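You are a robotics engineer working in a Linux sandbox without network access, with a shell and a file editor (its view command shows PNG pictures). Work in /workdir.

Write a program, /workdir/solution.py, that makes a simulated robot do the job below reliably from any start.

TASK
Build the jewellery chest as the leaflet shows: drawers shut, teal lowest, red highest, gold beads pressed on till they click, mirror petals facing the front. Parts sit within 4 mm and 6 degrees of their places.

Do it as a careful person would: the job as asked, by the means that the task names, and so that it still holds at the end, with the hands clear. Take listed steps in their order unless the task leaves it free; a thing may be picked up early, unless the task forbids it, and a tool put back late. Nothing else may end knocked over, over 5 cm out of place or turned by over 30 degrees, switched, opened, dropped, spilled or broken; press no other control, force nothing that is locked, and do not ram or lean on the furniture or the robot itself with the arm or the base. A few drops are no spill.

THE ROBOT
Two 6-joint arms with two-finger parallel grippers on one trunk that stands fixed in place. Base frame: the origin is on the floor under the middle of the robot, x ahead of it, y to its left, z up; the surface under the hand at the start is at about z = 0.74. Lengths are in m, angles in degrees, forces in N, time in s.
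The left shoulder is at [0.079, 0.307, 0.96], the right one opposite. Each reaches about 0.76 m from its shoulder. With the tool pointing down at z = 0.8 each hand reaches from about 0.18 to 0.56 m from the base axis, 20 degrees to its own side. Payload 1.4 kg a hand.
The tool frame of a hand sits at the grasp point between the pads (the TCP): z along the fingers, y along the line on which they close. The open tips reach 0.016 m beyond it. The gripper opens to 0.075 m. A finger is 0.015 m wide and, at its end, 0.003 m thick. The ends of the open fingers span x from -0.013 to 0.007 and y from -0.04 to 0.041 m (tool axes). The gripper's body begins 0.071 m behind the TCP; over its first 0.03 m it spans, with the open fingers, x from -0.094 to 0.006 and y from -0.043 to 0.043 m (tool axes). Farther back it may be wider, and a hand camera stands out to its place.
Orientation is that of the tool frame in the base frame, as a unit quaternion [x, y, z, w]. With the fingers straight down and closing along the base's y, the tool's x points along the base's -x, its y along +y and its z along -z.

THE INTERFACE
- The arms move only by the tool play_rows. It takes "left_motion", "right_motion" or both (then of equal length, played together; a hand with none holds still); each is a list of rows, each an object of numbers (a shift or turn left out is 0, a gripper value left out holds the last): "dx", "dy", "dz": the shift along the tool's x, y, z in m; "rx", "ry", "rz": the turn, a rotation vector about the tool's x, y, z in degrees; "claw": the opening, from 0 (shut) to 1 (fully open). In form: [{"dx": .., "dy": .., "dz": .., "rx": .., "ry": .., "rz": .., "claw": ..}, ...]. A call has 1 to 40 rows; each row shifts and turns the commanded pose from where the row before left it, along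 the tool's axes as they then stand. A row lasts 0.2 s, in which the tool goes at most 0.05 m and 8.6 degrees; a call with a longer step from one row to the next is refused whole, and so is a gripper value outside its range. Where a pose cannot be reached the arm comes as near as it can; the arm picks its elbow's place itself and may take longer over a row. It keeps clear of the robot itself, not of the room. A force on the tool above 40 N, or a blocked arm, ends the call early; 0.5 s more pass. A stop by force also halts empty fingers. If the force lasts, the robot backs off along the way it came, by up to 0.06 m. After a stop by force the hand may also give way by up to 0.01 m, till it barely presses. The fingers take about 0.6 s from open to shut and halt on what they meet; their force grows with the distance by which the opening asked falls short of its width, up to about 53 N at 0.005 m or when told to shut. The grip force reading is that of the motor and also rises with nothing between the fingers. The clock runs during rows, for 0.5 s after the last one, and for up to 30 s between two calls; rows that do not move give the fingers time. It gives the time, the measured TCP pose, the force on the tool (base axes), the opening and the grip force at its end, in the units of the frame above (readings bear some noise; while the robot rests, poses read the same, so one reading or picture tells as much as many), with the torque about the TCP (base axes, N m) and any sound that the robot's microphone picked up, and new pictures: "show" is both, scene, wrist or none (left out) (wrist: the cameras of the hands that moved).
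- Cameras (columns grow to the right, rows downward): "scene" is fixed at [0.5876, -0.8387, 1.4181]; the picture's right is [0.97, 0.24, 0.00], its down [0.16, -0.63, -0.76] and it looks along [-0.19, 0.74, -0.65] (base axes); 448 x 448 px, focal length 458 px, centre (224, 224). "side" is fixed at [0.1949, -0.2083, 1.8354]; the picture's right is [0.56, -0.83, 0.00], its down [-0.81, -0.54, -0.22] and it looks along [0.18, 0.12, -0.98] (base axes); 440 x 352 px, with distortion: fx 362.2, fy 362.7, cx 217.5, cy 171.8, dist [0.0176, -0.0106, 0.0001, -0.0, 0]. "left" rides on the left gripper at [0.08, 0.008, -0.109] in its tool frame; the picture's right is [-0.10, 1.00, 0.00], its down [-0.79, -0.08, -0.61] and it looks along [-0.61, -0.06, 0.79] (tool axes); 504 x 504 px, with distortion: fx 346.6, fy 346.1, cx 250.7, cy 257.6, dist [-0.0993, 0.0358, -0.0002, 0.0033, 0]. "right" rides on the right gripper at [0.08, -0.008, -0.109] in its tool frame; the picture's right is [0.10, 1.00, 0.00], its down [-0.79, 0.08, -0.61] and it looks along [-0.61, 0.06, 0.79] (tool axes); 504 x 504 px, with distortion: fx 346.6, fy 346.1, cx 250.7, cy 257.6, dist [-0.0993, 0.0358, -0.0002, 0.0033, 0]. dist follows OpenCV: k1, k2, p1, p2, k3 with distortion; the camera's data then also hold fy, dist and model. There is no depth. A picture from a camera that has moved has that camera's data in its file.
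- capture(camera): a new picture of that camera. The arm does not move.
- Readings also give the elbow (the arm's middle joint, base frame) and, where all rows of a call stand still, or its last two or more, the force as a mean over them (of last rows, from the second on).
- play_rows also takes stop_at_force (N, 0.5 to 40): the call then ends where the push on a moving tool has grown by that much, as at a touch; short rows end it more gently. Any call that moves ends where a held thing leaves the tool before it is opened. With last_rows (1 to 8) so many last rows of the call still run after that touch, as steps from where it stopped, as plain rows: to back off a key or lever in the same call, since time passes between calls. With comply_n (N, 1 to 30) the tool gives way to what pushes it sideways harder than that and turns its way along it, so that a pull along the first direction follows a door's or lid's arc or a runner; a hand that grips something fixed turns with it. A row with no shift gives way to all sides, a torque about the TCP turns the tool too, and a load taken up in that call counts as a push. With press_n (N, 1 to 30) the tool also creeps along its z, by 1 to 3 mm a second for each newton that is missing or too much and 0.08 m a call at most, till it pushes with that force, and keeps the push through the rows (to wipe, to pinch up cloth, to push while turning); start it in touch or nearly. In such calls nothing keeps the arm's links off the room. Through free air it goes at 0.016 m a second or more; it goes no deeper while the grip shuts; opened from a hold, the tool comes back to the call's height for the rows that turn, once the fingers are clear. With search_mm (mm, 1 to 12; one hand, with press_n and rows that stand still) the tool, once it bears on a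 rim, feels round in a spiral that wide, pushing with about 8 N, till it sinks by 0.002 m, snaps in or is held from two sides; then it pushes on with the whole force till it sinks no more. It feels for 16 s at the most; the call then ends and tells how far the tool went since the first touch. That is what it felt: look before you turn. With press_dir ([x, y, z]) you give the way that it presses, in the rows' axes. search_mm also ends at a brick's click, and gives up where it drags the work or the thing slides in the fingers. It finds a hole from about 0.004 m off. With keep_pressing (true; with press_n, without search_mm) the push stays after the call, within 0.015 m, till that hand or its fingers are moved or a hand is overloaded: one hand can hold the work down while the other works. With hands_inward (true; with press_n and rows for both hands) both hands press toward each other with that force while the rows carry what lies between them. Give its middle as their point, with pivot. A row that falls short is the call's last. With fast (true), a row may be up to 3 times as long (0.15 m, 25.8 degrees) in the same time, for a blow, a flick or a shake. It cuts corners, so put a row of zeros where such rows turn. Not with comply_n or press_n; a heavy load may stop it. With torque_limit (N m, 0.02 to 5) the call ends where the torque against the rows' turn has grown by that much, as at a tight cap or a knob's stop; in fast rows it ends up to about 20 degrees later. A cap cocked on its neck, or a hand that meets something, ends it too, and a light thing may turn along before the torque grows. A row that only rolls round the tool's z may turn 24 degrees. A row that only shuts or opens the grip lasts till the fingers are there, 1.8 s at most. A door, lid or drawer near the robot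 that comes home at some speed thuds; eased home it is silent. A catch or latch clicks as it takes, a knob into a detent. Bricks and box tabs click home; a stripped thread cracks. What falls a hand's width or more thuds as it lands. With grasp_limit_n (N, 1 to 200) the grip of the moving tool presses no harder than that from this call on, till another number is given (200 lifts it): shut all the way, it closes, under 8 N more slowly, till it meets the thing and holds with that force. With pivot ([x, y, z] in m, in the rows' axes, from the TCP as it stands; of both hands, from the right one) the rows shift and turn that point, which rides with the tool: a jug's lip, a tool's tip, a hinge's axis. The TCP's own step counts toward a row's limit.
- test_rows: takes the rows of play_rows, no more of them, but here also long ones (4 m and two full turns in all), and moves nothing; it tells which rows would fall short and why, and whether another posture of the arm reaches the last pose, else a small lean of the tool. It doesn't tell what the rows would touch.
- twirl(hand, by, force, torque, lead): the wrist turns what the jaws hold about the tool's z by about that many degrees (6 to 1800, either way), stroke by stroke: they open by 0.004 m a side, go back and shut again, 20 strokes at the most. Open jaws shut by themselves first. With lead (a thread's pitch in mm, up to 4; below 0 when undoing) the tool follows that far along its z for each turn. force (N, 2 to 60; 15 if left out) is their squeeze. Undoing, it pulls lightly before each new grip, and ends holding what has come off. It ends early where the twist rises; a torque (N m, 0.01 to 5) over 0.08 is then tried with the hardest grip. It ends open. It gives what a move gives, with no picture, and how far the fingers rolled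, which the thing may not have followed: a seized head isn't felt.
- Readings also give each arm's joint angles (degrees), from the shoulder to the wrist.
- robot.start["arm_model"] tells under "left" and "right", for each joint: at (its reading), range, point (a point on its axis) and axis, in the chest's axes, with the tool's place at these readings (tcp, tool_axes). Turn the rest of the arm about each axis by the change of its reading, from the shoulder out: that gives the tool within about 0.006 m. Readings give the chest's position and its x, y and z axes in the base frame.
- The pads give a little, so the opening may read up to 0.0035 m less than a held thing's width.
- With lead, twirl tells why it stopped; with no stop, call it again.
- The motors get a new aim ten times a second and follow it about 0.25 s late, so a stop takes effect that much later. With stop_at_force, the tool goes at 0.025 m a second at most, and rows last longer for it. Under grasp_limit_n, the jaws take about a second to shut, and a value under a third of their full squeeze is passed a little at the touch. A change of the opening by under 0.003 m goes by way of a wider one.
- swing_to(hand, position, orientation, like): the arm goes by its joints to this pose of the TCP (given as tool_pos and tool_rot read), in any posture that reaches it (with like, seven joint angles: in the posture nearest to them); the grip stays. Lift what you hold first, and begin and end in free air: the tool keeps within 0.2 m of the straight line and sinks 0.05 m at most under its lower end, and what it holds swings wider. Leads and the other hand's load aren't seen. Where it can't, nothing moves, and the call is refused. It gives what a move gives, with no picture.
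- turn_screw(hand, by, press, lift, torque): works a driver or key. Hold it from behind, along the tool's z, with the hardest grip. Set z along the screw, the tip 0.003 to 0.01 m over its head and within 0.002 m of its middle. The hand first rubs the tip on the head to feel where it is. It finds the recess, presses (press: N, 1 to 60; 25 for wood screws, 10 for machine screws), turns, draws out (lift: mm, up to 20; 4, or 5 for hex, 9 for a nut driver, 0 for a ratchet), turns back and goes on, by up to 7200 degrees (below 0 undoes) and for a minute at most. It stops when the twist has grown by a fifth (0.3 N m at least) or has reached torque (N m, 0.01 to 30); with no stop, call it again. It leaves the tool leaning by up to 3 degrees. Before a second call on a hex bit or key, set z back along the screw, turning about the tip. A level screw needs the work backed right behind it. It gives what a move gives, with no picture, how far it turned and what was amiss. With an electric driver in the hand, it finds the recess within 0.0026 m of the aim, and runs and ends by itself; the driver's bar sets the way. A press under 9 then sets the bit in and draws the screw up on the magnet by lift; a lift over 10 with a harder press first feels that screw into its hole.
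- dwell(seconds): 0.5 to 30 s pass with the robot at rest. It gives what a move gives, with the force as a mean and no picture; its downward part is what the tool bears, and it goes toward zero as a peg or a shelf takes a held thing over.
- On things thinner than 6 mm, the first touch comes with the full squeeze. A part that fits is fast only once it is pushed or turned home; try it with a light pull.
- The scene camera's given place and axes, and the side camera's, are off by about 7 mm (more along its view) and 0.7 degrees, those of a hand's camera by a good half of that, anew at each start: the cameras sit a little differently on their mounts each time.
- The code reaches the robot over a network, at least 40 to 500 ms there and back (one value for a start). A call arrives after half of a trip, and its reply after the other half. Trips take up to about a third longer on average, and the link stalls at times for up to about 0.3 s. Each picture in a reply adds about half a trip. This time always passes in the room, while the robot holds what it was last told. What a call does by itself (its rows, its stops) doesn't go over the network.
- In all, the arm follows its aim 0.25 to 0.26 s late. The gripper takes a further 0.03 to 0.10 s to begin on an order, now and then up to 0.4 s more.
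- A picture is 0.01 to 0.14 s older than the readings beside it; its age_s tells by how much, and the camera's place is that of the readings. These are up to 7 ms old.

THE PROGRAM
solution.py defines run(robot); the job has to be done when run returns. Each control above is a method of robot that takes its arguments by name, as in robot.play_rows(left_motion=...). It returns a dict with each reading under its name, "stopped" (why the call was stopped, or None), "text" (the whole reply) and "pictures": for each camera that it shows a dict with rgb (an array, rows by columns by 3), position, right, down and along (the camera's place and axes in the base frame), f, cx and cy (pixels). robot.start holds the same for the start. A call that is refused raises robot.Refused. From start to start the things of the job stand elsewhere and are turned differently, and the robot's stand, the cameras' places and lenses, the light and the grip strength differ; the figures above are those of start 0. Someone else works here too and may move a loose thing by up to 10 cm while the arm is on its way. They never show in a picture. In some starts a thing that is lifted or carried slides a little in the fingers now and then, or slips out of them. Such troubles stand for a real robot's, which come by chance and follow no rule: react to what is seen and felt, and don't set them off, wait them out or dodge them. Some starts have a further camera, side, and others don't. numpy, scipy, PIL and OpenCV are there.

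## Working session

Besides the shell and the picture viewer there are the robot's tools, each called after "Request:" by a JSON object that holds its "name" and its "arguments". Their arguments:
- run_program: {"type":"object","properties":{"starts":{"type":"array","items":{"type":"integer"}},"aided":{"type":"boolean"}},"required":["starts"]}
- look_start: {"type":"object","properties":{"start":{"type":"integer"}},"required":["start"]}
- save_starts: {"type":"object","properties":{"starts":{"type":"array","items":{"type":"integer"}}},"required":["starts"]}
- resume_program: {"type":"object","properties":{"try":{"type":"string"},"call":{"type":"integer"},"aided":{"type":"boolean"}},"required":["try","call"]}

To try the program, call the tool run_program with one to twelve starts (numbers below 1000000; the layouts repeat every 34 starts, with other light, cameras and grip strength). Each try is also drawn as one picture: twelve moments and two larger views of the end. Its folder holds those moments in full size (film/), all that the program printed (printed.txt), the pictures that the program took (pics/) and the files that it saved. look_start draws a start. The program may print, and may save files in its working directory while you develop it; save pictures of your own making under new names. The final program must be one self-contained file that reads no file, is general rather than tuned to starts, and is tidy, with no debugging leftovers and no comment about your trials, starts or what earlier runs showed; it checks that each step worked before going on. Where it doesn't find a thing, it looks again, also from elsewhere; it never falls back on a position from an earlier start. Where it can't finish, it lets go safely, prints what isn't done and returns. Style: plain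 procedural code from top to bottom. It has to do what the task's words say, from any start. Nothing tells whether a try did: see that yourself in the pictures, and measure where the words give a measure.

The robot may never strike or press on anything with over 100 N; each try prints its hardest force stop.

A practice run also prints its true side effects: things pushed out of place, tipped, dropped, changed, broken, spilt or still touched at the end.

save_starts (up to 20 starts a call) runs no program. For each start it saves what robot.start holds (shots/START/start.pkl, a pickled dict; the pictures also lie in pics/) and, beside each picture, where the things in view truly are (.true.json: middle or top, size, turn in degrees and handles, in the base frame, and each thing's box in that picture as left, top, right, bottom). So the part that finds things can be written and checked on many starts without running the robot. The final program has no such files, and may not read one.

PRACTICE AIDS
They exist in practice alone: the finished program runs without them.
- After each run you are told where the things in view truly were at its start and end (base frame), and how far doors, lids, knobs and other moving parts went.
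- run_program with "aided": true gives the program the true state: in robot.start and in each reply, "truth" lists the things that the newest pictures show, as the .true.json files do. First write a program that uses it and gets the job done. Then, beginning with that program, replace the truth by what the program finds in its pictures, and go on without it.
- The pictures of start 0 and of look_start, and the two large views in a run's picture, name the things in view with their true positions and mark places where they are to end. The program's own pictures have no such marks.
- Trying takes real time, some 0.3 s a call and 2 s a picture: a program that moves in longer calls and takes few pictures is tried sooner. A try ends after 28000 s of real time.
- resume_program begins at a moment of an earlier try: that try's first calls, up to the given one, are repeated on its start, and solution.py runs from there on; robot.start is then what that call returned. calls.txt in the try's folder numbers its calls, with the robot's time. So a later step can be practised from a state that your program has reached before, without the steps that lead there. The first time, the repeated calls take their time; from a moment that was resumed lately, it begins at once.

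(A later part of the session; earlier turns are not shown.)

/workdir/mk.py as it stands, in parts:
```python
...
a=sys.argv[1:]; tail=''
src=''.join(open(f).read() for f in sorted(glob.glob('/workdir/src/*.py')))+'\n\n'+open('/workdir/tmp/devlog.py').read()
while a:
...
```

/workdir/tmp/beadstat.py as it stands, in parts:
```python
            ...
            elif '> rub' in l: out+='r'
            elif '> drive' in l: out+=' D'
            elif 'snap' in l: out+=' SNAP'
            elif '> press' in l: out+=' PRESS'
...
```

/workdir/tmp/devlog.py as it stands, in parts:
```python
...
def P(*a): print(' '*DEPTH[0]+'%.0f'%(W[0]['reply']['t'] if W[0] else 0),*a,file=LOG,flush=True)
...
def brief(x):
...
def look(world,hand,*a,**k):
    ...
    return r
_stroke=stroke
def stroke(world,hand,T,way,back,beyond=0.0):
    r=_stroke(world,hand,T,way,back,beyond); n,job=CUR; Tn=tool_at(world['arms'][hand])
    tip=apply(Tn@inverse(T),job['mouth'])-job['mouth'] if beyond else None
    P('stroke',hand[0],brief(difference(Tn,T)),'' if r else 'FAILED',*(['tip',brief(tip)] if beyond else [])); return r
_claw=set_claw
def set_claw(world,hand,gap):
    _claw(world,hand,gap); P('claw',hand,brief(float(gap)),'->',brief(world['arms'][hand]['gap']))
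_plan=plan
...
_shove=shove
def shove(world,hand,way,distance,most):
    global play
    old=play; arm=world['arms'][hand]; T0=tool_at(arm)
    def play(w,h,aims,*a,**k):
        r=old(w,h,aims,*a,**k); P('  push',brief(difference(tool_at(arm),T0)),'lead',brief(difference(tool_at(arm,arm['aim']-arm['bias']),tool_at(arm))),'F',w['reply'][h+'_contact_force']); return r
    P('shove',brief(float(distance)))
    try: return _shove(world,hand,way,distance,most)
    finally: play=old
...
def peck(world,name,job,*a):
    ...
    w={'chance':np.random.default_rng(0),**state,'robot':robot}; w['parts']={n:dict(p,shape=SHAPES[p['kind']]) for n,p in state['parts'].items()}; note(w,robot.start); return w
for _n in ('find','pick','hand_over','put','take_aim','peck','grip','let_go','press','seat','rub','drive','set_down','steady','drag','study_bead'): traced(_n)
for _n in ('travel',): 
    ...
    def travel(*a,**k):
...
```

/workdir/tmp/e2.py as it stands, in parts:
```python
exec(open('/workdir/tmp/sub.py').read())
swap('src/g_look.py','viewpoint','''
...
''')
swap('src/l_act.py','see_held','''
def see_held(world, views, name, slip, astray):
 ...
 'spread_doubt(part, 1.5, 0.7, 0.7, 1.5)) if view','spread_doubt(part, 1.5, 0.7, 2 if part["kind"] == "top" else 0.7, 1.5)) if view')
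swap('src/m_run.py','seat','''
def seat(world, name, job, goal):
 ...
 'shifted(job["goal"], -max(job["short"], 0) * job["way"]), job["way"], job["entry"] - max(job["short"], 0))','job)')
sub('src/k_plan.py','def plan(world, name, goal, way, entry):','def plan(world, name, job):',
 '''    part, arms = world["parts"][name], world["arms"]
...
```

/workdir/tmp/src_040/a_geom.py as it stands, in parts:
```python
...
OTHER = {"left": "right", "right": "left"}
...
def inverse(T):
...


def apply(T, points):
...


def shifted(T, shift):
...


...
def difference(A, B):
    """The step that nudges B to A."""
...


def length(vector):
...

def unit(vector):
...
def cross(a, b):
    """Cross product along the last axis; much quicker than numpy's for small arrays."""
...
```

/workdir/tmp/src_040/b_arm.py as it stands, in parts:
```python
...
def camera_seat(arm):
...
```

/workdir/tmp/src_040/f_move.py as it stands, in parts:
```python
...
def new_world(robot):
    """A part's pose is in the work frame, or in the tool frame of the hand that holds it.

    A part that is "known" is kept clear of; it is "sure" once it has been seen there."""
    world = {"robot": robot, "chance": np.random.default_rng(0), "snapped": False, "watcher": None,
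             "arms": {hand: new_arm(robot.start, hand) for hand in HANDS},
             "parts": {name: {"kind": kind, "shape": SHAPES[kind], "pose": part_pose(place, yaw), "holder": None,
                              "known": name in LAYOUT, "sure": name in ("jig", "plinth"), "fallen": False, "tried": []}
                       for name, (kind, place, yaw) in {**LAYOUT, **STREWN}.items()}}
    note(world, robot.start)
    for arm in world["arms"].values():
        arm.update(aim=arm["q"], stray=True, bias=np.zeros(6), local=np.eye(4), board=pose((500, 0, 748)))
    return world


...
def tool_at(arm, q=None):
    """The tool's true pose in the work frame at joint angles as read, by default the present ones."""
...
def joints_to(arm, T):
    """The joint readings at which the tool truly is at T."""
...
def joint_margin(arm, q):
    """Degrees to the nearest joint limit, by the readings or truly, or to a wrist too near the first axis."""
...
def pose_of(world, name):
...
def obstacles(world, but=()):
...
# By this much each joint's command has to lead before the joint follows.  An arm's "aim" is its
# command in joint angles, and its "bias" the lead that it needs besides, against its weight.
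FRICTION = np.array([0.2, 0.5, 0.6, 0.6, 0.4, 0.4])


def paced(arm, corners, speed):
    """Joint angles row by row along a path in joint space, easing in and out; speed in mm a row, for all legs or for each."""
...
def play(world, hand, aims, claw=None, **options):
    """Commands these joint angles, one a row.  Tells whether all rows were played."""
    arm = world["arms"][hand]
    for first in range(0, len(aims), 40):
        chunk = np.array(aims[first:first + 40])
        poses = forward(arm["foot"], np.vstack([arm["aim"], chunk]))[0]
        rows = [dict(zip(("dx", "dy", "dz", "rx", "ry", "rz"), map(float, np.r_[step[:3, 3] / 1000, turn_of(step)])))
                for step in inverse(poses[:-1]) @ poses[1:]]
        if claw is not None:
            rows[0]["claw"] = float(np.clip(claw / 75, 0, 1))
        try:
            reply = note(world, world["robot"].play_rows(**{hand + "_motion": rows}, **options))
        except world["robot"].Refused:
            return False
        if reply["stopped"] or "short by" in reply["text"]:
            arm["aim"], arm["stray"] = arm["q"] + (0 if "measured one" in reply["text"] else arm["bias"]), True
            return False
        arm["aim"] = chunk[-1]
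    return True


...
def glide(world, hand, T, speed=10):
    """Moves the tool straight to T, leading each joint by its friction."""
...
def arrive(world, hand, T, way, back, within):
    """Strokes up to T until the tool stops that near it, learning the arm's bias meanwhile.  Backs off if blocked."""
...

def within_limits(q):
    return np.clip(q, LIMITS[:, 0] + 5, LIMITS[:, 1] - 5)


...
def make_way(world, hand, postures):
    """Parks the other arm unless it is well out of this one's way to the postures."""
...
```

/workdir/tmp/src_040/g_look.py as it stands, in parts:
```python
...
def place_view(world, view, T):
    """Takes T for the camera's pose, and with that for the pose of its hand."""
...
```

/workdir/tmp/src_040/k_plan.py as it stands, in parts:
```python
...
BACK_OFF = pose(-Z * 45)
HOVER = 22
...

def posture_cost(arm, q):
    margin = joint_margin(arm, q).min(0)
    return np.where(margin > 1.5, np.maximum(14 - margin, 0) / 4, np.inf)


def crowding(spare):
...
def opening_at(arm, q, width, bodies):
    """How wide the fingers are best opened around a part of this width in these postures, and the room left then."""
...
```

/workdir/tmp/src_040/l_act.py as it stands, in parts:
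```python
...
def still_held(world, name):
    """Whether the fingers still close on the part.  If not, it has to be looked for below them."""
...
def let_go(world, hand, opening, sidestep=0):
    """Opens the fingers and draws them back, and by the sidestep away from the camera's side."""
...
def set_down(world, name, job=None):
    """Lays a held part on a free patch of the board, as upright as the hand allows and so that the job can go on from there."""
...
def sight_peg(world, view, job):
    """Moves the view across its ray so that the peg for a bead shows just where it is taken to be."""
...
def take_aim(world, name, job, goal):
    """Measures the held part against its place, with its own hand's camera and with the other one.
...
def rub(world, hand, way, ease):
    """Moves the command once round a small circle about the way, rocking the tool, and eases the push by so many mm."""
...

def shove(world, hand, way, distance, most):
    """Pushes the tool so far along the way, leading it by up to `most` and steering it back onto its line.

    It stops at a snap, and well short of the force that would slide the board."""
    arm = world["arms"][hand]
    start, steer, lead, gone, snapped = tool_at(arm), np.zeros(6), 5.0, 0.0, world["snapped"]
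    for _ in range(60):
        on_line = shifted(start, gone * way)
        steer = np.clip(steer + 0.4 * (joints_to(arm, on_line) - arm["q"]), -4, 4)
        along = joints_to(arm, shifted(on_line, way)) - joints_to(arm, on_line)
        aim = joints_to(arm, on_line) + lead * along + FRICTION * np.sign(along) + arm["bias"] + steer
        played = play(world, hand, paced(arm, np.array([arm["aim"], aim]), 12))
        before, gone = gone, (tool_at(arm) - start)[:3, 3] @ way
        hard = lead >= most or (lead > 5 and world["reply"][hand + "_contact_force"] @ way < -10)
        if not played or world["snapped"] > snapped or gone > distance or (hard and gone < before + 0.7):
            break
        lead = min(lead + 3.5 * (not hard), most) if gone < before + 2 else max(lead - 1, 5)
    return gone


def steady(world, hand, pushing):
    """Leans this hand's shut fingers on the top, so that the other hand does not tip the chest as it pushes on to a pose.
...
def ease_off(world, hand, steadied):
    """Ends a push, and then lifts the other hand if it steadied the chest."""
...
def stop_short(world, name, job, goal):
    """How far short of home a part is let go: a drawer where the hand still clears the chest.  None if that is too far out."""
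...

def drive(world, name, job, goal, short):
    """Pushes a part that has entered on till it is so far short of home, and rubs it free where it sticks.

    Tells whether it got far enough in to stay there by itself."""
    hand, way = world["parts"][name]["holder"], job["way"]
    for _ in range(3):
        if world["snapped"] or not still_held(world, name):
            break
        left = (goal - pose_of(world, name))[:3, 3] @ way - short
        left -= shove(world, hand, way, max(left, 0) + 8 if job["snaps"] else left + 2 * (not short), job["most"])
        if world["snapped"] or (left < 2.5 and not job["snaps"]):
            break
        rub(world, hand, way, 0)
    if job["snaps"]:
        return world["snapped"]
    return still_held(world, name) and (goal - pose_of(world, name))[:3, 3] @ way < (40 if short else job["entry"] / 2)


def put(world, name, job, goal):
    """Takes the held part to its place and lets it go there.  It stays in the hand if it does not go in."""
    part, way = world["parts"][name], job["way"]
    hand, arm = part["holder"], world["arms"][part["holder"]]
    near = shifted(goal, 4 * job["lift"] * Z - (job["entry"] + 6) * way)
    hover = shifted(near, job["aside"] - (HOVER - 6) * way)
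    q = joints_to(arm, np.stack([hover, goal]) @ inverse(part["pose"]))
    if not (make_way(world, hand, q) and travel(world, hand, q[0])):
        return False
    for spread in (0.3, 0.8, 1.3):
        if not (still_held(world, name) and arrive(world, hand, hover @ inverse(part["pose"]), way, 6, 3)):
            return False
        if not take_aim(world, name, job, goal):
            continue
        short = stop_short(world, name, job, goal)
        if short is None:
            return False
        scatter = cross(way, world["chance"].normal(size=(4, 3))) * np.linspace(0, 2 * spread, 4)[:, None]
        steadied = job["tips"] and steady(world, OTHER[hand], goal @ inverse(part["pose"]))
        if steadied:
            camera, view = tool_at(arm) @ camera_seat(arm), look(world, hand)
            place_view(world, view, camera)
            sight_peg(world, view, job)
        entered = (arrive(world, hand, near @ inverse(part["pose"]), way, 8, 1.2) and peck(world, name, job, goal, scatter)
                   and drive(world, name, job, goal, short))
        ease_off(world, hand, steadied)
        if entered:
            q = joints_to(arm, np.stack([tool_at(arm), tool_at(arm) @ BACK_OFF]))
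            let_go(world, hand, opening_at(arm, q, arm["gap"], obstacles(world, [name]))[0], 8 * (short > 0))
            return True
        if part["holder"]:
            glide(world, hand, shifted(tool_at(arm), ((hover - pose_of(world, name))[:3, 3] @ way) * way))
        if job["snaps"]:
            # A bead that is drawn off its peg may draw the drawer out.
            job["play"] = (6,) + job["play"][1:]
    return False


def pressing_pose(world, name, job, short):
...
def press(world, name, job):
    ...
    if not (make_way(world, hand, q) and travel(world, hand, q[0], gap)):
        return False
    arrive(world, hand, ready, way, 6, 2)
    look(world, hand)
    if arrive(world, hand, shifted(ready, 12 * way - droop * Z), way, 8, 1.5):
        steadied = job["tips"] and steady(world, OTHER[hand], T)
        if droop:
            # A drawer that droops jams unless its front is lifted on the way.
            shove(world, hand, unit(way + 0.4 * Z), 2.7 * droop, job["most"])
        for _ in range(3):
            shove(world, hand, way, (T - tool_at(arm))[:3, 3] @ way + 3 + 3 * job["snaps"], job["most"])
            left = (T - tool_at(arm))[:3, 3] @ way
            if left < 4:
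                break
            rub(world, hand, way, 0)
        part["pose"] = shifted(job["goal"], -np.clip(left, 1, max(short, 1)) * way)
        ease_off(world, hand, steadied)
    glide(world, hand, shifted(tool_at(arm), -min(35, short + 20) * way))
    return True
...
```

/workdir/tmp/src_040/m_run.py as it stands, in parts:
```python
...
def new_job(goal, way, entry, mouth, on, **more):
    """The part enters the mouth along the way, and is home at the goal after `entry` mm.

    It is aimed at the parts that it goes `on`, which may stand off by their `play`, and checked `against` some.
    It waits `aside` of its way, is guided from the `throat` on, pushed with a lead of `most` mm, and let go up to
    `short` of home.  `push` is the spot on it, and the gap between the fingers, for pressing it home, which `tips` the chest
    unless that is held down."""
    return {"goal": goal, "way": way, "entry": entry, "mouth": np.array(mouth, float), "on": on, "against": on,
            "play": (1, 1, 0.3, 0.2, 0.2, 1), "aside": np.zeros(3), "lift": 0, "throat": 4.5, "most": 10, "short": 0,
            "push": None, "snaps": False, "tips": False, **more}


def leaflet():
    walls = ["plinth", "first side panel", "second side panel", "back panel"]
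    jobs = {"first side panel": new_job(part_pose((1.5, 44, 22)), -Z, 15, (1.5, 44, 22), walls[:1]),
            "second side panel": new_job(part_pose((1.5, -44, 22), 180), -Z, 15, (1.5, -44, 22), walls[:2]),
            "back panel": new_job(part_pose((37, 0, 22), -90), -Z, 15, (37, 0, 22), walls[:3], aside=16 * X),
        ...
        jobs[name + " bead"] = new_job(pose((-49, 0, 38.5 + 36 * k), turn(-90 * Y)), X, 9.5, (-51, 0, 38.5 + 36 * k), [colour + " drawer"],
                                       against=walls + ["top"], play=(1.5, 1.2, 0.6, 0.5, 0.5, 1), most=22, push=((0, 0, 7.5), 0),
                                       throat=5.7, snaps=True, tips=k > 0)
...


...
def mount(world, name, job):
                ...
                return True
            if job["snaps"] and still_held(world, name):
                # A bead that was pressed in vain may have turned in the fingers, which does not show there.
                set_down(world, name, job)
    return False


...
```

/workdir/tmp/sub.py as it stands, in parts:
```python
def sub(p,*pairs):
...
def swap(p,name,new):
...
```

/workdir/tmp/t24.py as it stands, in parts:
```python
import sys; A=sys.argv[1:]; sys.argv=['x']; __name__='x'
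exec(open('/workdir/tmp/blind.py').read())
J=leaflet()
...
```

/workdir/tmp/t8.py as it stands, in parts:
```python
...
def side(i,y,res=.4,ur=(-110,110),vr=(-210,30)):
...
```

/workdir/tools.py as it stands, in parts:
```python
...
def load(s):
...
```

```bash
cd /workdir && cat > tmp/t77.py <<'E'
exec(open('/workdir/dev.py').read())
B=pickle.load(open('tmp/beads.pkl','rb')); J=leaflet()
for v in B:
    n,p=[(n,p) for n,p in v['state']['parts'].items() if p['holder'] and p['kind']=='bead'][0]
    if p['holder']!=v['camera']: continue
    a=v['state']['arms'][v['camera']]; T=tool_at(a); b=(T@p['pose'])[:3,3]; c=v['pose'][:3,3]; m=J[n]['mouth']+3*X
    if length(b-m)>45: continue
    def sep(s): 
        r=unit(m-(c+s)); return length(cross(b+s-(c+s),r))
    print(v['name'],n[:3],'z',T[:3,2].round(1),'ray',unit(b-c).round(1),'sep %.0f up %.0f down %.0f'%(sep(0*Z),sep(12*Z),sep(-8*Z)))
E
python tmp/t77.py | awk '!s[substr($1,1,3) $2 $NF $(NF-2)]++'
```

```text
204#59 fir z [ 0.9  0.  -0.5] ray [1.  0.  0.1] sep 2 up 11 down 6
204#63 sec z [ 1.  -0.2 -0.2] ray [0.9 0.3 0.2] sep 9 up 17 down 7
204#65 sec z [ 1.  -0.2 -0.2] ray [0.9 0.3 0.2] sep 10 up 18 down 7
204#68 thi z [ 1.   0.  -0.3] ray [0.9 0.  0.3] sep 9 up 18 down 3
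204#70 thi z [ 1.   0.  -0.3] ray [0.9 0.  0.3] sep 10 up 19 down 4
210#63 fir z [ 0.8 -0.  -0.6] ray [ 1.   0.  -0.1] sep 3 up 8 down 8
210#67 sec z [ 0.9 -0.1 -0.4] ray [1.  0.1 0.2] sep 6 up 16 down 3
210#69 sec z [ 0.9 -0.1 -0.4] ray [1.  0.1 0.2] sep 5 up 15 down 3
210#70 sec z [ 0.9 -0.1 -0.4] ray [1.  0.1 0.2] sep 3 up 13 down 3
210#72 sec z [ 0.9 -0.1 -0.4] ray [1.  0.1 0.2] sep 4 up 14 down 3
210#75 thi z [ 1.  -0.1 -0.2] ray [0.9 0.2 0.3] sep 8 up 17 down 5
214#59 fir z [ 0.9  0.  -0.5] ray [1.  0.  0.1] sep 5 up 14 down 5
214#61 fir z [ 0.9 -0.  -0.5] ray [1.  0.  0.1] sep 3 up 13 down 4
214#67 sec z [ 1.  0. -0.] ray [0.8 0.5 0.2] sep 17 up 23 down 15
214#69 sec z [ 1. -0. -0.] ray [0.8 0.5 0.2] sep 15 up 21 down 14
214#72 thi z [ 1. -0. -0.] ray [0.8 0.2 0.5] sep 15 up 24 down 10
214#74 thi z [ 1.  0. -0.] ray [0.8 0.2 0.5] sep 16 up 25 down 11
214#77 thi z [1. 0. 0.] ray [0.8 0.2 0.5] sep 11 up 20 down 5
228#55 fir z [ 0.9  0.  -0.5] ray [1.  0.  0.1] sep 4 up 13 down 4
228#57 fir z [ 0.9 -0.  -0.5] ray [1.  0.  0.1] sep 4 up 13 down 3
228#77 sec z [ 1.  -0.1 -0.1] ray [0.9 0.4 0.2] sep 14 up 20 down 13
228#82 thi z [ 1. -0.  0.] ray [0.8 0.  0.6] sep 16 up 25 down 10
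228#84 thi z [ 1.  0. -0.] ray [0.8 0.  0.6] sep 16 up 25 down 11
228#89 thi z [ 1.  0. -0.] ray [0.8 0.  0.6] sep 15 up 24 down 9
228#99 thi z [ 1. -0. -0.] ray [0.8 0.  0.6] sep 12 up 21 down 7
228#102 thi z [ 1.  0. -0.] ray [0.8 0.  0.6] sep 19 up 28 down 14
```

```bash
cd /workdir && cat > tmp/e1.py <<'E'
exec(open('/workdir/tmp/sub.py').read())
swap('src/f_move.py','stroke','''def stroke(world, hand, T, way, back):
    """Draws back from T and comes forward along the way, so that each joint stops from a known side."""
    arm = world["arms"][hand]
    start, end = joints_to(arm, np.stack([shifted(T, -back * way), T]))
    lead = FRICTION * np.where(end - start > -0.02, 1, -1)
    drawn = paced(arm, np.array([arm["aim"], start + arm["bias"] - 1.8 * lead]), 14)
    forth = np.linspace(start, end, 2 + int(back / 6)) + arm["bias"] + lead
    return play(world, hand, np.vstack([drawn, drawn[-1], forth]))
''')
sub('src/f_move.py','''def within_limits(q):''','''def creep(world, hand, corners):
    """Moves the tool slowly on, from the first of these poses, at which it has arrived, through the others."""
    arm = world["arms"][hand]
    way = joints_to(arm, corners)
    return play(world, hand, paced(arm, np.vstack([arm["aim"], arm["aim"] + way[1:] - (way[0] + arm["q"]) / 2]), 2))


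def within_limits(q):''',
'''            arm["aim"], arm["stray"] = arm["q"] + (0 if "measured one" in reply["text"] else arm["bias"]), True
''','''            arm["aim"], arm["stray"] = arm["q"] + (0 if "measured one" in reply["text"] else arm["bias"]), True
            if "short by" in reply["text"]:
                arm["barred"].append(arm["q"])
''',
'''stray=True, bias=np.zeros(6),''','''stray=True, barred=[], bias=np.zeros(6),''',
'''# command in joint angles, and its "bias" the lead that it needs besides, against its weight.
''','''# command in joint angles, and its "bias" the lead that it needs besides, against its weight.
# Postures from which the robot would not go on are "barred".
''')
swap('src/k_plan.py','posture_cost','''def posture_cost(arm, q):
    margin = joint_margin(arm, q).min(0)
    barred = sum(8 * np.exp(-(length(q - each).min(0) / 20) ** 2) for each in arm["barred"])
    return np.where(margin > 1.5, np.maximum(14 - margin, 0) / 4 + barred, np.inf)
''')
swap('src/l_act.py','peck','''def peck(world, name, job, goal, count):
    """Sets the part lightly against its place and rubs it about there, each time a little elsewhere, till it enters.

    Tells whether it did."""
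    part, way, lift = world["parts"][name], job["way"], job["lift"] * Z
    hand, touching = part["holder"], shifted(goal, lift - job["entry"] * way)
    tip, path = apply(inverse(touching), job["mouth"]), np.array([3 * lift - 6 * way, 0 * way, (job["throat"] + 3.5) * way])
    for spread in 0.6 * np.arange(count):
        corners = shifted(touching, path + spread * cross(way, world["chance"].normal(size=3))) @ inverse(part["pose"])
        if not (arrive(world, hand, corners[0], -unit(path[0]), 8, 1) and creep(world, hand, corners) and still_held(world, name)):
            break
        if (apply(pose_of(world, name), tip) - job["mouth"]) @ way < job["throat"] and not world["snapped"]:
            rub(world, hand, way, -3)
        reached = apply(pose_of(world, name), tip) - job["mouth"]
        if world["snapped"] or reached @ way > job["throat"]:
            return world["snapped"] or length(cross(reached, way)) < (3 if job["snaps"] else 4.5)
    return world["snapped"]
''')
swap('src/l_act.py','drive','''def drive(world, name, job, goal, short):
    """Pushes a part that has entered on till it is so far short of home, and rubs it free where it sticks.

    Tells whether it got far enough in to stay there by itself."""
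    hand, way = world["parts"][name]["holder"], job["way"]
    for _ in range(3):
        left = (goal - pose_of(world, name))[:3, 3] @ way - short
        if not still_held(world, name) or shove(world, hand, way, left + 2 * (not short)) > left - 2.5:
            break
        rub(world, hand, way, 0)
    return still_held(world, name) and (goal - pose_of(world, name))[:3, 3] @ way < (40 if short else job["entry"] / 2)


def snap_on(world, name, way):
    """Pushes a bead on its peg, and on for as long as that only shuts the drawer.  Tells whether it clicked."""
    hand = world["parts"][name]["holder"]
    for _ in range(4):
        if world["snapped"] or not still_held(world, name) or shove(world, hand, way, 6) < 6 or thrust(world, hand, way) > 5:
            break
    return world["snapped"]
''')
swap('src/l_act.py','put','''def put(world, name, job, goal):
    """Takes the held part to its place and lets it go there.  Tells whether it went in."""
    part, way = world["parts"][name], job["way"]
    hand, arm = part["holder"], world["arms"][part["holder"]]
    hover = shifted(goal, job["aside"] + 4 * job["lift"] * Z - (job["entry"] + HOVER) * way)
    q, barred = joints_to(arm, np.stack([hover, goal]) @ inverse(part["pose"])), len(arm["barred"])
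    if not (make_way(world, hand, q) and travel(world, hand, q[0])):
        return False
    for pecks in (2, 3, 4):
        if len(arm["barred"]) > barred or not still_held(world, name):
            return False
        arrive(world, hand, hover @ inverse(part["pose"]), way, 6, 3)
        if not (still_held(world, name) and take_aim(world, name, job, goal)):
            continue
        short = stop_short(world, name, job, goal)
        if short is None:
            return False
        steadied = job["tips"] and steady(world, OTHER[hand], goal @ inverse(part["pose"]))
        if steadied:
            camera, view = tool_at(arm) @ camera_seat(arm), look(world, hand)
            place_view(world, view, camera)
            sight_peg(world, view, job)
        entered = peck(world, name, job, goal, pecks) and (snap_on(world, name, way) if job["snaps"] else drive(world, name, job, goal, short))
        ease_off(world, hand, steadied)
        if entered:
            q = joints_to(arm, np.stack([tool_at(arm), tool_at(arm) @ BACK_OFF]))
            let_go(world, hand, opening_at(arm, q, arm["gap"], obstacles(world, [name]))[0], 8 * (short > 0))
            return True
        if part["holder"]:
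            glide(world, hand, shifted(tool_at(arm), ((hover - pose_of(world, name))[:3, 3] @ way) * way))
        if job["snaps"]:
            # A bead that is drawn off its peg may draw the drawer out.
            job["play"] = (6,) + job["play"][1:]
    if job["snaps"] and still_held(world, name):
        # A bead that was pressed in vain may have turned in the fingers, which does not show there.
        set_down(world, name, job)
    return False
''')
sub('src/l_act.py','''def shove(world, hand, way, distance, most):''','''def thrust(world, hand, way):
    return -(world["reply"][hand + "_contact_force"] @ way)


def shove(world, hand, way, distance, most=10):''',
'''(lead > 5 and world["reply"][hand + "_contact_force"] @ way < -10)''','''(lead > 5 and thrust(world, hand, way) > 10)''',
'''2.7 * droop, job["most"])''','''2.7 * droop)''',
''' + 3 + 3 * job["snaps"], job["most"])''',''' + 3 + 3 * job["snaps"])''',
'''leading it by up to `most` and''','''leading it by up to `most` mm and''')
sub('src/m_run.py','''            if job["snaps"] and still_held(world, name):
                # A bead that was pressed in vain may have turned in the fingers, which does not show there.
                set_down(world, name, job)
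''','',
'''is guided from the `throat` on, pushed with a lead of `most` mm, and let go up to
    `short` of home.''','''comes in with a `lift`, is guided from the `throat` on, and let go up to
    `short` of home.''',
''' "most": 10,''','',
'''most=22, push''','''aside=12 * Z, push''')
s=open('tmp/devlog.py').read()
a=s.index('_stroke=stroke'); b=s.index('_claw=set_claw')
s=s[:a]+'''_stroke=stroke
def stroke(world,hand,T,way,back):
    r=_stroke(world,hand,T,way,back); P('stroke',hand[0],brief(difference(tool_at(world['arms'][hand]),T)),'' if r else 'FAILED'); return r
_creep=creep
def creep(world,hand,corners):
    n,job=CUR; arm=world['arms'][hand]; tip=lambda:apply(tool_at(arm)@inverse(corners[1]),job['mouth'])-job['mouth']; t0=tip()
    r=_creep(world,hand,corners); P('stroke',hand[0],'from',brief(t0),'tip',brief(tip()),'F',world['reply'][hand+'_contact_force']); return r
'''+s[b:]
s=s.replace("def shove(world,hand,way,distance,most):","def shove(world,hand,way,distance,most=10):").replace("'drive',","'drive','snap_on',")
open('tmp/devlog.py','w').write(s)
s=open('tmp/blind.py').read().replace("def shove(world,hand,way,distance,most):","def thrust(*a): return 0\ndef shove(world,hand,way,distance,most=10):"); open('tmp/blind.py','w').write(s)
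s=open('tmp/beadstat.py').read().replace("'> drive'","'> snap_on'").replace("elif 'snap' in l","elif '!!' in l and 'snap' in l"); open('tmp/beadstat.py','w').write(s)
E
python tmp/e1.py && grep -n '"most"\|barred' src/*.py | cut -c1-140; python mk.py; python tmp/lint.py | grep undefined; OMP_NUM_THREADS=1 timeout 400 python tmp/blind.py 24 -v
```

```text
src/f_move.py:16:        arm.update(aim=arm["q"], stray=True, barred=[], bias=np.zeros(6), local=np.eye(4), board=pose((500, 0, 748)))
src/f_move.py:118:# Postures from which the robot would not go on are "barred".
src/f_move.py:151:                arm["barred"].append(arm["q"])
src/k_plan.py:64:    barred = sum(8 * np.exp(-(length(q - each).min(0) / 20) ** 2) for each in arm["barred"])
src/k_plan.py:65:    return np.where(margin > 1.5, np.maximum(14 - margin, 0) / 4 + barred, np.inf)
src/l_act.py:372:    q, barred = joints_to(arm, np.stack([hover, goal]) @ inverse(part["pose"])), len(arm["barred"])
src/l_act.py:376:        if len(arm["barred"]) > barred or not still_held(world, name):
undefined RESUME in run
24 [503.  50. 748.] [-443.  -50.  212.] robot 841s looks 83 cpu {'travel': 44, 'viewpoint': 27, 'plan': 20, 'steady': 3}
   first side panel   ok l[0 0 95] 1s
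   second side panel  ok l[-24 0 95] r[24 0 95] 1s
   back panel         ok l[24 0 95] r[-24 0 52] l[0 1 122] 2s
   top                ok l[18 -3 30] r[-37 0 6] 1s
   teal drawer        ok l[13 -38 35] 1s
   purple drawer      ok r[-21 0 23] 1s
   red drawer         ok r[-21 0 23] 2s
   first bead         ok r[-4 0 12] 2s
   second bead        ok r[1 0 12] 2s | travel FAILED
   third bead         ok r[-3 0 12] 2s
   first short petal  ok l[-1 0 44] r[7 0 -2] l[-6 0 36] 2s
   second short petal ok l[-5 0 26] 1s
   tall petal         ok l[-5 0 36] 2s
```

Request:
{"name": "run_program", "arguments": {"starts": [206,212,227,234]}}

```text
start 206: the program ran to its end; ended at 1113 s after 499 calls; force stops 0; side effects: none; picture: runs/042_start206/film.png
truly, at the start (base frame, m): chest side panel middle [0.53, 0.031, 0.816], turned 0.0 degrees; chest side panel middle [0.53, 0.089, 0.816], turned 0.0 degrees; chest back panel middle [0.53, 0.151, 0.816], turned 0.0 degrees; marble chest top middle [0.501, 0.281, 0.759], turned -125.0 degrees; teal chest drawer middle [0.403, -0.265, 0.765], turned -90.0 degrees; purple chest drawer middle [0.533, -0.265, 0.765], turned -90.0 degrees; red chest drawer middle [0.533, -0.395, 0.765], turned -90.0 degrees; tall crest petal middle [0.391, 0.034, 0.791], turned 0.0 degrees; short crest petal middle [0.39, 0.092, 0.779], turned 0.0 degrees; short crest petal middle [0.39, 0.15, 0.779], turned 0.0 degrees; gold drawer bead middle [0.395, -0.365, 0.755], turned -90.0 degrees; gold drawer bead middle [0.395, -0.415, 0.755], turned -90.0 degrees; gold drawer bead middle [0.38, -0.446, 0.755], turned 0.0 degrees; grey project board middle [0.455, -0.1, 0.753], turned -90.0 degrees; marble chest plinth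 middle [0.503, -0.1, 0.759], turned -90.0 degrees
truly, at the end (base frame, m): chest side panel middle [0.506, -0.059, 0.82], turned 0.0 degrees; chest side panel middle [0.506, -0.14, 0.82], turned -180.0 degrees; chest back panel middle [0.541, -0.1, 0.82], turned 90.0 degrees; marble chest top middle [0.507, -0.1, 0.889], turned -90.0 degrees; teal chest drawer middle [0.495, -0.099, 0.787], turned -90.0 degrees; purple chest drawer middle [0.494, -0.101, 0.823], turned -90.0 degrees; red chest drawer middle [0.495, -0.099, 0.859], turned -90.0 degrees; tall crest petal middle [0.523, -0.101, 0.929], turned -89.0 degrees; short crest petal middle [0.523, -0.137, 0.917], turned -89.0 degrees; short crest petal middle [0.523, -0.064, 0.917], turned -90.0 degrees; gold drawer bead middle [0.454, -0.101, 0.823], turned 90.0 degrees; gold drawer bead middle [0.455, -0.099, 0.859], turned 90.0 degrees; gold drawer bead middle [0.455, -0.099, 0.787], turned 90.0 degrees
The chest is built.

start 212: the program ran to its end; ended at 1254 s after 570 calls; force stops 0; side effects: none; picture: runs/042_start212/film.png
truly, at the start (base frame, m): chest side panel middle [0.53, 0.082, 0.816], turned 0.0 degrees; chest side panel middle [0.53, 0.14, 0.816], turned 0.0 degrees; chest back panel middle [0.53, 0.201, 0.816], turned 0.0 degrees; marble chest top middle [0.489, 0.364, 0.759], turned 26.0 degrees; teal chest drawer middle [0.403, -0.215, 0.765], turned -90.0 degrees; purple chest drawer middle [0.533, -0.215, 0.765], turned -90.0 degrees; red chest drawer middle [0.533, -0.345, 0.765], turned -90.0 degrees; tall crest petal middle [0.391, 0.084, 0.791], turned 0.0 degrees; short crest petal middle [0.39, 0.142, 0.779], turned 0.0 degrees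; short crest petal middle [0.39, 0.2, 0.779], turned 0.0 degrees; gold drawer bead middle [0.38, -0.3, 0.755], turned -124.0 degrees; gold drawer bead middle [0.395, -0.365, 0.755], turned -90.0 degrees; gold drawer bead middle [0.395, -0.415, 0.755], turned -90.0 degrees; grey project board middle [0.455, -0.05, 0.753], turned -90.0 degrees; marble chest plinth middle [0.503, -0.05, 0.759], turned -90.0 degrees
truly, at the end (base frame, m): chest side panel middle [0.506, -0.009, 0.82], turned 0.0 degrees; chest side panel middle [0.506, -0.09, 0.82], turned -180.0 degrees; chest back panel middle [0.541, -0.05, 0.82], turned 90.0 degrees; marble chest top middle [0.507, -0.05, 0.889], turned -90.0 degrees; purple chest drawer middle [0.495, -0.049, 0.823], turned -90.0 degrees; red chest drawer middle [0.495, -0.049, 0.859], turned -90.0 degrees; tall crest petal middle [0.524, -0.051, 0.929], turned -90.0 degrees; short crest petal middle [0.523, -0.086, 0.917], turned -90.0 degrees; short crest petal middle [0.523, -0.013, 0.917], turned -90.0 degrees; gold drawer bead middle [0.455, -0.049, 0.787], turned 90.0 degrees; gold drawer bead middle [0.455, -0.049, 0.859], turned -90.0 degrees; gold drawer bead middle [0.455, -0.049, 0.823], turned -90.0 degrees
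The chest is built.

start 227: the program ran to its end; ended at 1367 s after 548 calls; force stops 0; side effects: none; picture: runs/042_start227/film.png
truly, at the start (base frame, m): chest side panel middle [0.58, 0.081, 0.816], turned 0.0 degrees; chest side panel middle [0.58, 0.139, 0.816], turned 0.0 degrees; chest back panel middle [0.58, 0.201, 0.816], turned 0.0 degrees; marble chest top middle [0.504, 0.304, 0.759], turned -11.0 degrees; teal chest drawer middle [0.453, -0.215, 0.765], turned -90.0 degrees; purple chest drawer middle [0.583, -0.215, 0.765], turned -90.0 degrees; red chest drawer middle [0.583, -0.345, 0.765], turned -90.0 degrees; tall crest petal middle [0.441, 0.084, 0.791], turned 0.0 degrees; short crest petal middle [0.44, 0.142, 0.779], turned 0.0 degrees; short crest petal middle [0.44, 0.2, 0.779], turned 0.0 degrees; gold drawer bead middle [0.445, -0.315, 0.755], turned -90.0 degrees; gold drawer bead middle [0.445, -0.365, 0.755], turned -90.0 degrees; gold drawer bead middle [0.445, -0.415, 0.755], turned -90.0 degrees; grey project board middle [0.505, -0.05, 0.753], turned -90.0 degrees; marble chest plinth middle [0.553, -0.05, 0.759], turned -90.0 degrees
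truly, at the end (base frame, m): chest side panel middle [0.556, -0.01, 0.82], turned 0.0 degrees; chest side panel middle [0.556, -0.09, 0.82], turned 180.0 degrees; chest back panel middle [0.591, -0.05, 0.82], turned -90.0 degrees; marble chest top middle [0.557, -0.05, 0.889], turned -90.0 degrees; teal chest drawer middle [0.545, -0.049, 0.787], turned -90.0 degrees; purple chest drawer middle [0.545, -0.05, 0.823], turned -90.0 degrees; red chest drawer middle [0.545, -0.05, 0.859], turned -90.0 degrees; tall crest petal middle [0.573, -0.051, 0.929], turned -90.0 degrees; short crest petal middle [0.573, -0.086, 0.917], turned -90.0 degrees; short crest petal middle [0.573, -0.014, 0.917], turned -90.0 degrees; gold drawer bead middle [0.505, -0.049, 0.823], turned 90.0 degrees; gold drawer bead middle [0.505, -0.05, 0.859], turned 90.0 degrees; gold drawer bead middle [0.505, -0.049, 0.787], turned 90.0 degrees
The chest is built.

start 234: the program ran to its end; ended at 1668 s after 715 calls; force stops 0; side effects: none; picture: runs/042_start234/film.png
truly, at the start (base frame, m): chest side panel middle [0.48, 0.031, 0.816], turned 0.0 degrees; chest side panel middle [0.48, 0.089, 0.816], turned 0.0 degrees; chest back panel middle [0.48, 0.151, 0.816], turned 0.0 degrees; marble chest top middle [0.506, 0.301, 0.759], turned 90.0 degrees; teal chest drawer middle [0.353, -0.265, 0.765], turned -90.0 degrees; purple chest drawer middle [0.483, -0.265, 0.765], turned -90.0 degrees; red chest drawer middle [0.483, -0.395, 0.765], turned -90.0 degrees; tall crest petal middle [0.341, 0.034, 0.791], turned 0.0 degrees; short crest petal middle [0.34, 0.092, 0.779], turned 0.0 degrees; short crest petal middle [0.34, 0.15, 0.779], turned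 0.0 degrees; gold drawer bead middle [0.345, -0.365, 0.755], turned -90.0 degrees; gold drawer bead middle [0.345, -0.415, 0.755], turned -90.0 degrees; gold drawer bead middle [0.353, -0.447, 0.755], turned 172.0 degrees; marble chest plinth middle [0.453, -0.1, 0.759], turned -90.0 degrees; grey project board middle [0.405, -0.1, 0.753], turned -90.0 degrees; chest leaflet middle [0.695, -0.07, 0.873], turned -87.0 degrees
truly, at the end (base frame, m): chest side panel middle [0.456, -0.06, 0.82], turned 0.0 degrees; chest side panel middle [0.456, -0.14, 0.82], turned -180.0 degrees; chest back panel middle [0.491, -0.1, 0.82], turned -90.0 degrees; marble chest top middle [0.457, -0.1, 0.889], turned -90.0 degrees; teal chest drawer middle [0.445, -0.1, 0.787], turned -90.0 degrees; purple chest drawer middle [0.445, -0.1, 0.823], turned -90.0 degrees; red chest drawer middle [0.445, -0.1, 0.859], turned -90.0 degrees; tall crest petal middle [0.473, -0.101, 0.929], turned -91.0 degrees; short crest petal middle [0.473, -0.136, 0.917], turned -90.0 degrees; short crest petal middle [0.473, -0.063, 0.917], turned -91.0 degrees; gold drawer bead middle [0.405, -0.1, 0.787], turned 90.0 degrees; gold drawer bead middle [0.405, -0.1, 0.859], turned 90.0 degrees; gold drawer bead middle [0.405, -0.1, 0.823], turned -90.0 degrees
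The chest is built.
```

```bash
cd /workdir && cp -r src tmp/src_042 && ./sm 042 && python tmp/beadstat.py 042 && grep '!!' runs/042*/log.txt | grep -v snap | cut -c1-200
```

```text
## 042_start206
 first_sid:55 second_si:79(hand) back_pane:65(rub) top:95(hand) teal_draw:150(hand pres) purple_dr:105(pres) red_drawe:94(pres) first_bea:51 second_be:90(stea) third_bea:93(stea) first_sho:52 second_sh:62 tall_peta:53
## 042_start212
 first_sid:49 second_si:89(hand) back_pane:168(hand3 rub) top:83(hand) teal_draw:120(pres) purple_dr:93(pres) red_drawe:96(pres) first_bea:92(take2 pk3 rub2 !peck) second_be:97(stea) third_bea:79(stea) first_sho:59 second_sh:104(take2 pk3 rub2 !peck) tall_peta:61
## 042_start227
 first_sid:52 second_si:106(hand) back_pane:169(hand2 rub) top:88(hand) teal_draw:117(pres) purple_dr:105(pres) red_drawe:111(pres) first_bea:63 second_be:98(stea) third_bea:97(stea) first_sho:129(hand2) second_sh:74 tall_peta:74
## 042_start234
 first_sid:48 second_si:234(hand4 THUD !travel !put find !grip !hand_over) back_pane:151(hand2 pk2 rub) top:175(hand3) teal_draw:176(hand pres2) purple_dr:106(pres) red_drawe:105(pres) first_bea:54 second_be:145(take2 stea2 pk2 !snap_on) third_bea:160(stea2 pres) first_sho:69(pk2 rub2) second_sh:63(rub) tall_peta:112(hand2)
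042_start206 
  fir: |A d(0.3 1 0.1) p(0.6 0.4 0.53) d(0.3 -0.2 0.1) b(0 0.3 -0.5) b(-1 0 -0.1) SNAP t9.2 D
  sec: |A d(0.2 0 0.2) p(0.2 0.3 0.88) d(1.4 -0.1 0.1) b(0 0 0) b(-3 -0.8 0.2) S p(-0.1 -0.1 0.88) t7.6 D SNAP
  thi: |A d(-0.6 0 0.2) p(0.3 -0.4 0.88) d(0.8 0.4 0) b(-0.4 0.6 0.6) b(-4.2 -1 -0.8) S p(0 -0.1 0.90) t8.3 D SNAP
042_start212 
  fir: |A d(0.6 0.4 0) p(0.2 0.2 0.62) d(-0.9 -0.5 0.2) b(-0.1 0.6 0.9) b(-0.7 -0.1 0) t3.6r t3.4r |A d(2.4 0.2 1.2) p(-0.5 -0.8 0.64) d(2.3 -0.5 0.1) b(0 -0.1 -0.4) b(-0.5 0 -0.1) t7.1 D SNAP
  sec: |A d(-1.2 -0.4 0.4) p(0.3 0 0.83) d(1.8 -0.4 0.8) b(0.3 -0.3 -1.1) b(-5.2 -1.5 0.1) S p(0.3 0.1 0.79) t7.4 D SNAP
  thi: |A d(-0.1 -1 0.5) p(0.2 -0.2 0.86) d(1.7 -0.2 0.8) b(0.1 0.6 -0.4) b(-5.4 -0.9 -1.3) S p(0.6 0 0.88) t7.3 D SNAP
042_start227 
  fir: |A d(1.7 0.8 0) p(-0.1 0.2 0.65) d(1.8 -0.3 0.1) b(-0.1 0 1.1) b(-2.3 -0.1 -0.3) t7 D SNAP
  sec: |A d(0.3 0.1 0.5) p(0 0.1 0.83) d(1.8 -0.1 0.5) b(-0.2 0.5 0.6) b(-3.2 -0.9 -0.6) S p(-0.1 -0.2 0.79) t8.2 D SNAP
  thi: |A d(-0.2 -1.5 0.2) p(0 -0.3 0.84) d(1.3 -0.4 0.9) b(-0.1 0.2 0.1) b(-2.8 -0.2 -0.7) S p(0.3 0.1 0.86) t7.9 D SNAP
042_start234 
  fir: |A d(1.7 0.5 0.1) p(0.2 0.3 0.58) d(1 -0.8 0.4) b(-0.1 -0.1 0.5) b(-0.9 0 -0.2) SNAP t8.4 D
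  sec: |A d(0.5 0.7 0.3) p(0.6 0.4 0.69) d(1.6 -0.2 0.1) b(-0.3 0.2 1.4) b(-2.9 -0.2 -0.5) S p(0.4 -0.1 0.72) t7.6 D |A d(-1.8 -1.1 0.3) p(-1.2 0.6 0.69) d(-0.1 -0.2 1.2) b(0.2 0 -1.1) b(0 0 0) S p(0.3 -0.1 0.69) t9.1 D SNAP
  thi: |A d(0.5 -1.3 0.9) p(0.1 -0.6 0.88) d(1.7 -0.1 0.7) b(0 0 -0.1) b(-3.1 -0.5 -0.9) S p(-0.9 0 0.88) SNAP t7.6 D PRESS S
runs/042_start234/log.txt: 172 !! stopped in row 12 (left hand): the held thing left the tool; the commanded pose is now the measured one ['heard: thud', 'stopped in row 12 (left hand): the held thing
```

```bash
cd /workdir && W=150 ./lg 042_start234 "===== second side" 75
```

```text
108 ===== second side panel
108 plan second side panel 0.4s [('right', -24, 0, 95, 0.7, 0.0, -0.7, 5), ('left', 24, 0, 95, -1.0, 0.0, -0.3, 5)] 
108 > pick second side panel
 125 look#14 r  [-3.1 1.3 -0.5 0.3 0.1 0.5]
 125 fit 14 side [0.6 0.5 0.2 0.2 0.1 0.5] 0.78
  129 claw right 0.00 -> 4.50
131 > hand_over second side panel
 144 look#15 l  [-0.9 1.3 -0.5 0 0 0]
 144 fit 15 side [0.4 -0.8 -1.3 0 0 -0.4] 0.84
 153 look#16 l  [0.6 1.8 -0.2 -0.1 -0.2 0.2]
 153 fit 16 side [-0.1 -0.2 0.7 0.3 -0.1 0] 0.73
  158 claw left 0.00 -> 4.40
  160 claw right 26.50 -> 26.40
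162 > put second side panel T[1.5 -44 22 0 0 180]
 172 !! stopped in row 12 (left hand): the held thing left the tool; the commanded pose is now the measured one ['heard: thud', 'stopped in row 12 (le
 172 travel FAILED left
172 < put False 
172 > find second side panel
 181 look#17 r  [-0.6 -0.2 0 -0.1 -0.2 0]
 181 fit 17 side [-1.2 0.5 0 0 0 -0.3] 0.64
 181 fit 17 side [-0.6 0.2 -1.8 1.2 -10.3 -2.8] 0.84
 181 fit 17 side [5.2 5.4 0 0 0 4.5] 0.43
 181 fit 17 side [7.6 6.9 3.6 10.9 -8.2 3.5] 0.77
 181 fit 17 side [8.9 -5.9 0 0 0 -4.7] 0.29
 181 fit 17 side [9.2 -1.9 0.3 7.9 0.2 -2.5] 0.33
 181 fit 17 side [-1.7 0.7 0 0 0 -0.3] 0.44
 181 fit 17 side [-1.6 -0.8 1.3 2.9 -11.3 -1.8] 0.63
 181 fit 17 side [-2.7 2.6 0 0 0 -3.1] 0.09
 181 fit 17 side [-2 1.4 -0.3 -3.7 2.4 2.5] 0.12
 188 look#18 r  [-1.4 0.6 0.1 -0.1 -0.1 0.2]
 188 fit 18 side [-0.1 0.4 -0.2 -0.3 -0.1 0] 0.97
 188 fit 18 side [-1 -0.5 0 0 0 -1.8] 0.68
 188 fit 18 side [-0.2 -0.1 -2 1.1 -10.4 -3] 0.96
 188 fit 18 side [7.3 5.2 0 0 0 1.7] 0.56
 188 fit 18 side [8.2 6.7 5.2 10.9 -4.7 2.8] 0.63
 188 fit 18 side [8 -6 0 0 0 -2.8] 0.35
 188 fit 18 side [5.9 -0.5 1 5.8 3.9 1.6] 0.31
 188 fit 18 side [-0.3 -0.8 0 0 0 3.3] 0.45
 188 fit 18 side [0 -1.1 1.2 3.4 -11.1 2.9] 0.65
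 188 fit 18 side [-0.3 4 0 0 0 -5.5] 0.11
 188 fit 18 side [2.1 -3.6 -0.3 -10.4 2.9 -0.2] 0.16
 188 fit 18 side [1.2 -0.4 0 0 0 1.8] 0.09
 188 fit 18 side [0.9 0.4 0.2 -5.1 -0.6 2] 0.10
188 plan second side panel 0.6s [('right', 0, 10, 111, 0.0, -0.7, 0.7, 29), ('left', 24, 0, 14, -0.9, 0.0, 0.5, 5), ('right', 0, 0, 95, -0.3, 0.0, -1.
188 > pick second side panel
 203 look#19 r  [-3 -1.2 0.3 -0.2 0.2 0.1]
 203 fit 19 side [-0.1 0.2 -2.1 0.2 -0.8 -0.4] 0.73
  208 claw right 0.00 -> 28.60
210 > hand_over second side panel
 221 look#20 l  [-1 0.9 -0.1 -0.1 -0.2 0]
 221 fit 20 side [2.3 0.2 -2.1 -1.1 0.4 0] 0.77
 230 look#21 l  [0.4 1.3 -0.9 -0.2 -0.2 0.1]
 230 fit 21 side [-1 -1.8 1.4 0 0.6 0.7] 0.68
  234 claw left 0.00 -> 11.40
   237 claw left 31.00 -> 31.40
 239 < grip False 
239 < hand_over False 
239 plan second side panel 0.6s [('right', 1, 11, 104, 0.0, -0.7, 0.7, 28), ('left', -24, 0, 52, 0.9, 0.0, -0.5, 5), ('right', 0, 0, 95, -1.0, 0.0, -0
239 > hand_over second side panel
 260 look#22 l  [0.6 1.9 -0.1 -0.2 0.1 0]
 260 fit 22 side [1.9 -5.6 1.6 -0.8 0.1 -1.2] 0.68
  264 claw left 0.00 -> 4.50
  267 claw right 50.60 -> 50.50
269 > hand_over second side panel
 287 look#23 r  [2.5 1.2 2 -0.2 -0.1 -0.1]
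 287 fit 23 side [-0.9 -2.9 0.2 0.6 -0.2 -1.2] 0.96
 294 look#24 r  [1.8 -1.8 -0.6 0 0.1 -0.1]
 294 fit 24 side [0.8 0.9 -0.4 0 0.3 0.2] 0.85
  298 claw right 0.00 -> 4.40
  301 claw left 26.50 -> 26.30
303 > put second side panel T[1.5 -44 22 0 0 180]
 320 > take_aim second side panel T[1.5 -44 22 0 0 180]
  320 look#25 r UNPLACED None
  320 fit 25 plinth [1.2 0.6 0.5 0 0 -0.1] 0.92
  326 look#26 l  [-0.1 1.5 -0.7 0.1 0.1 0.1]
```

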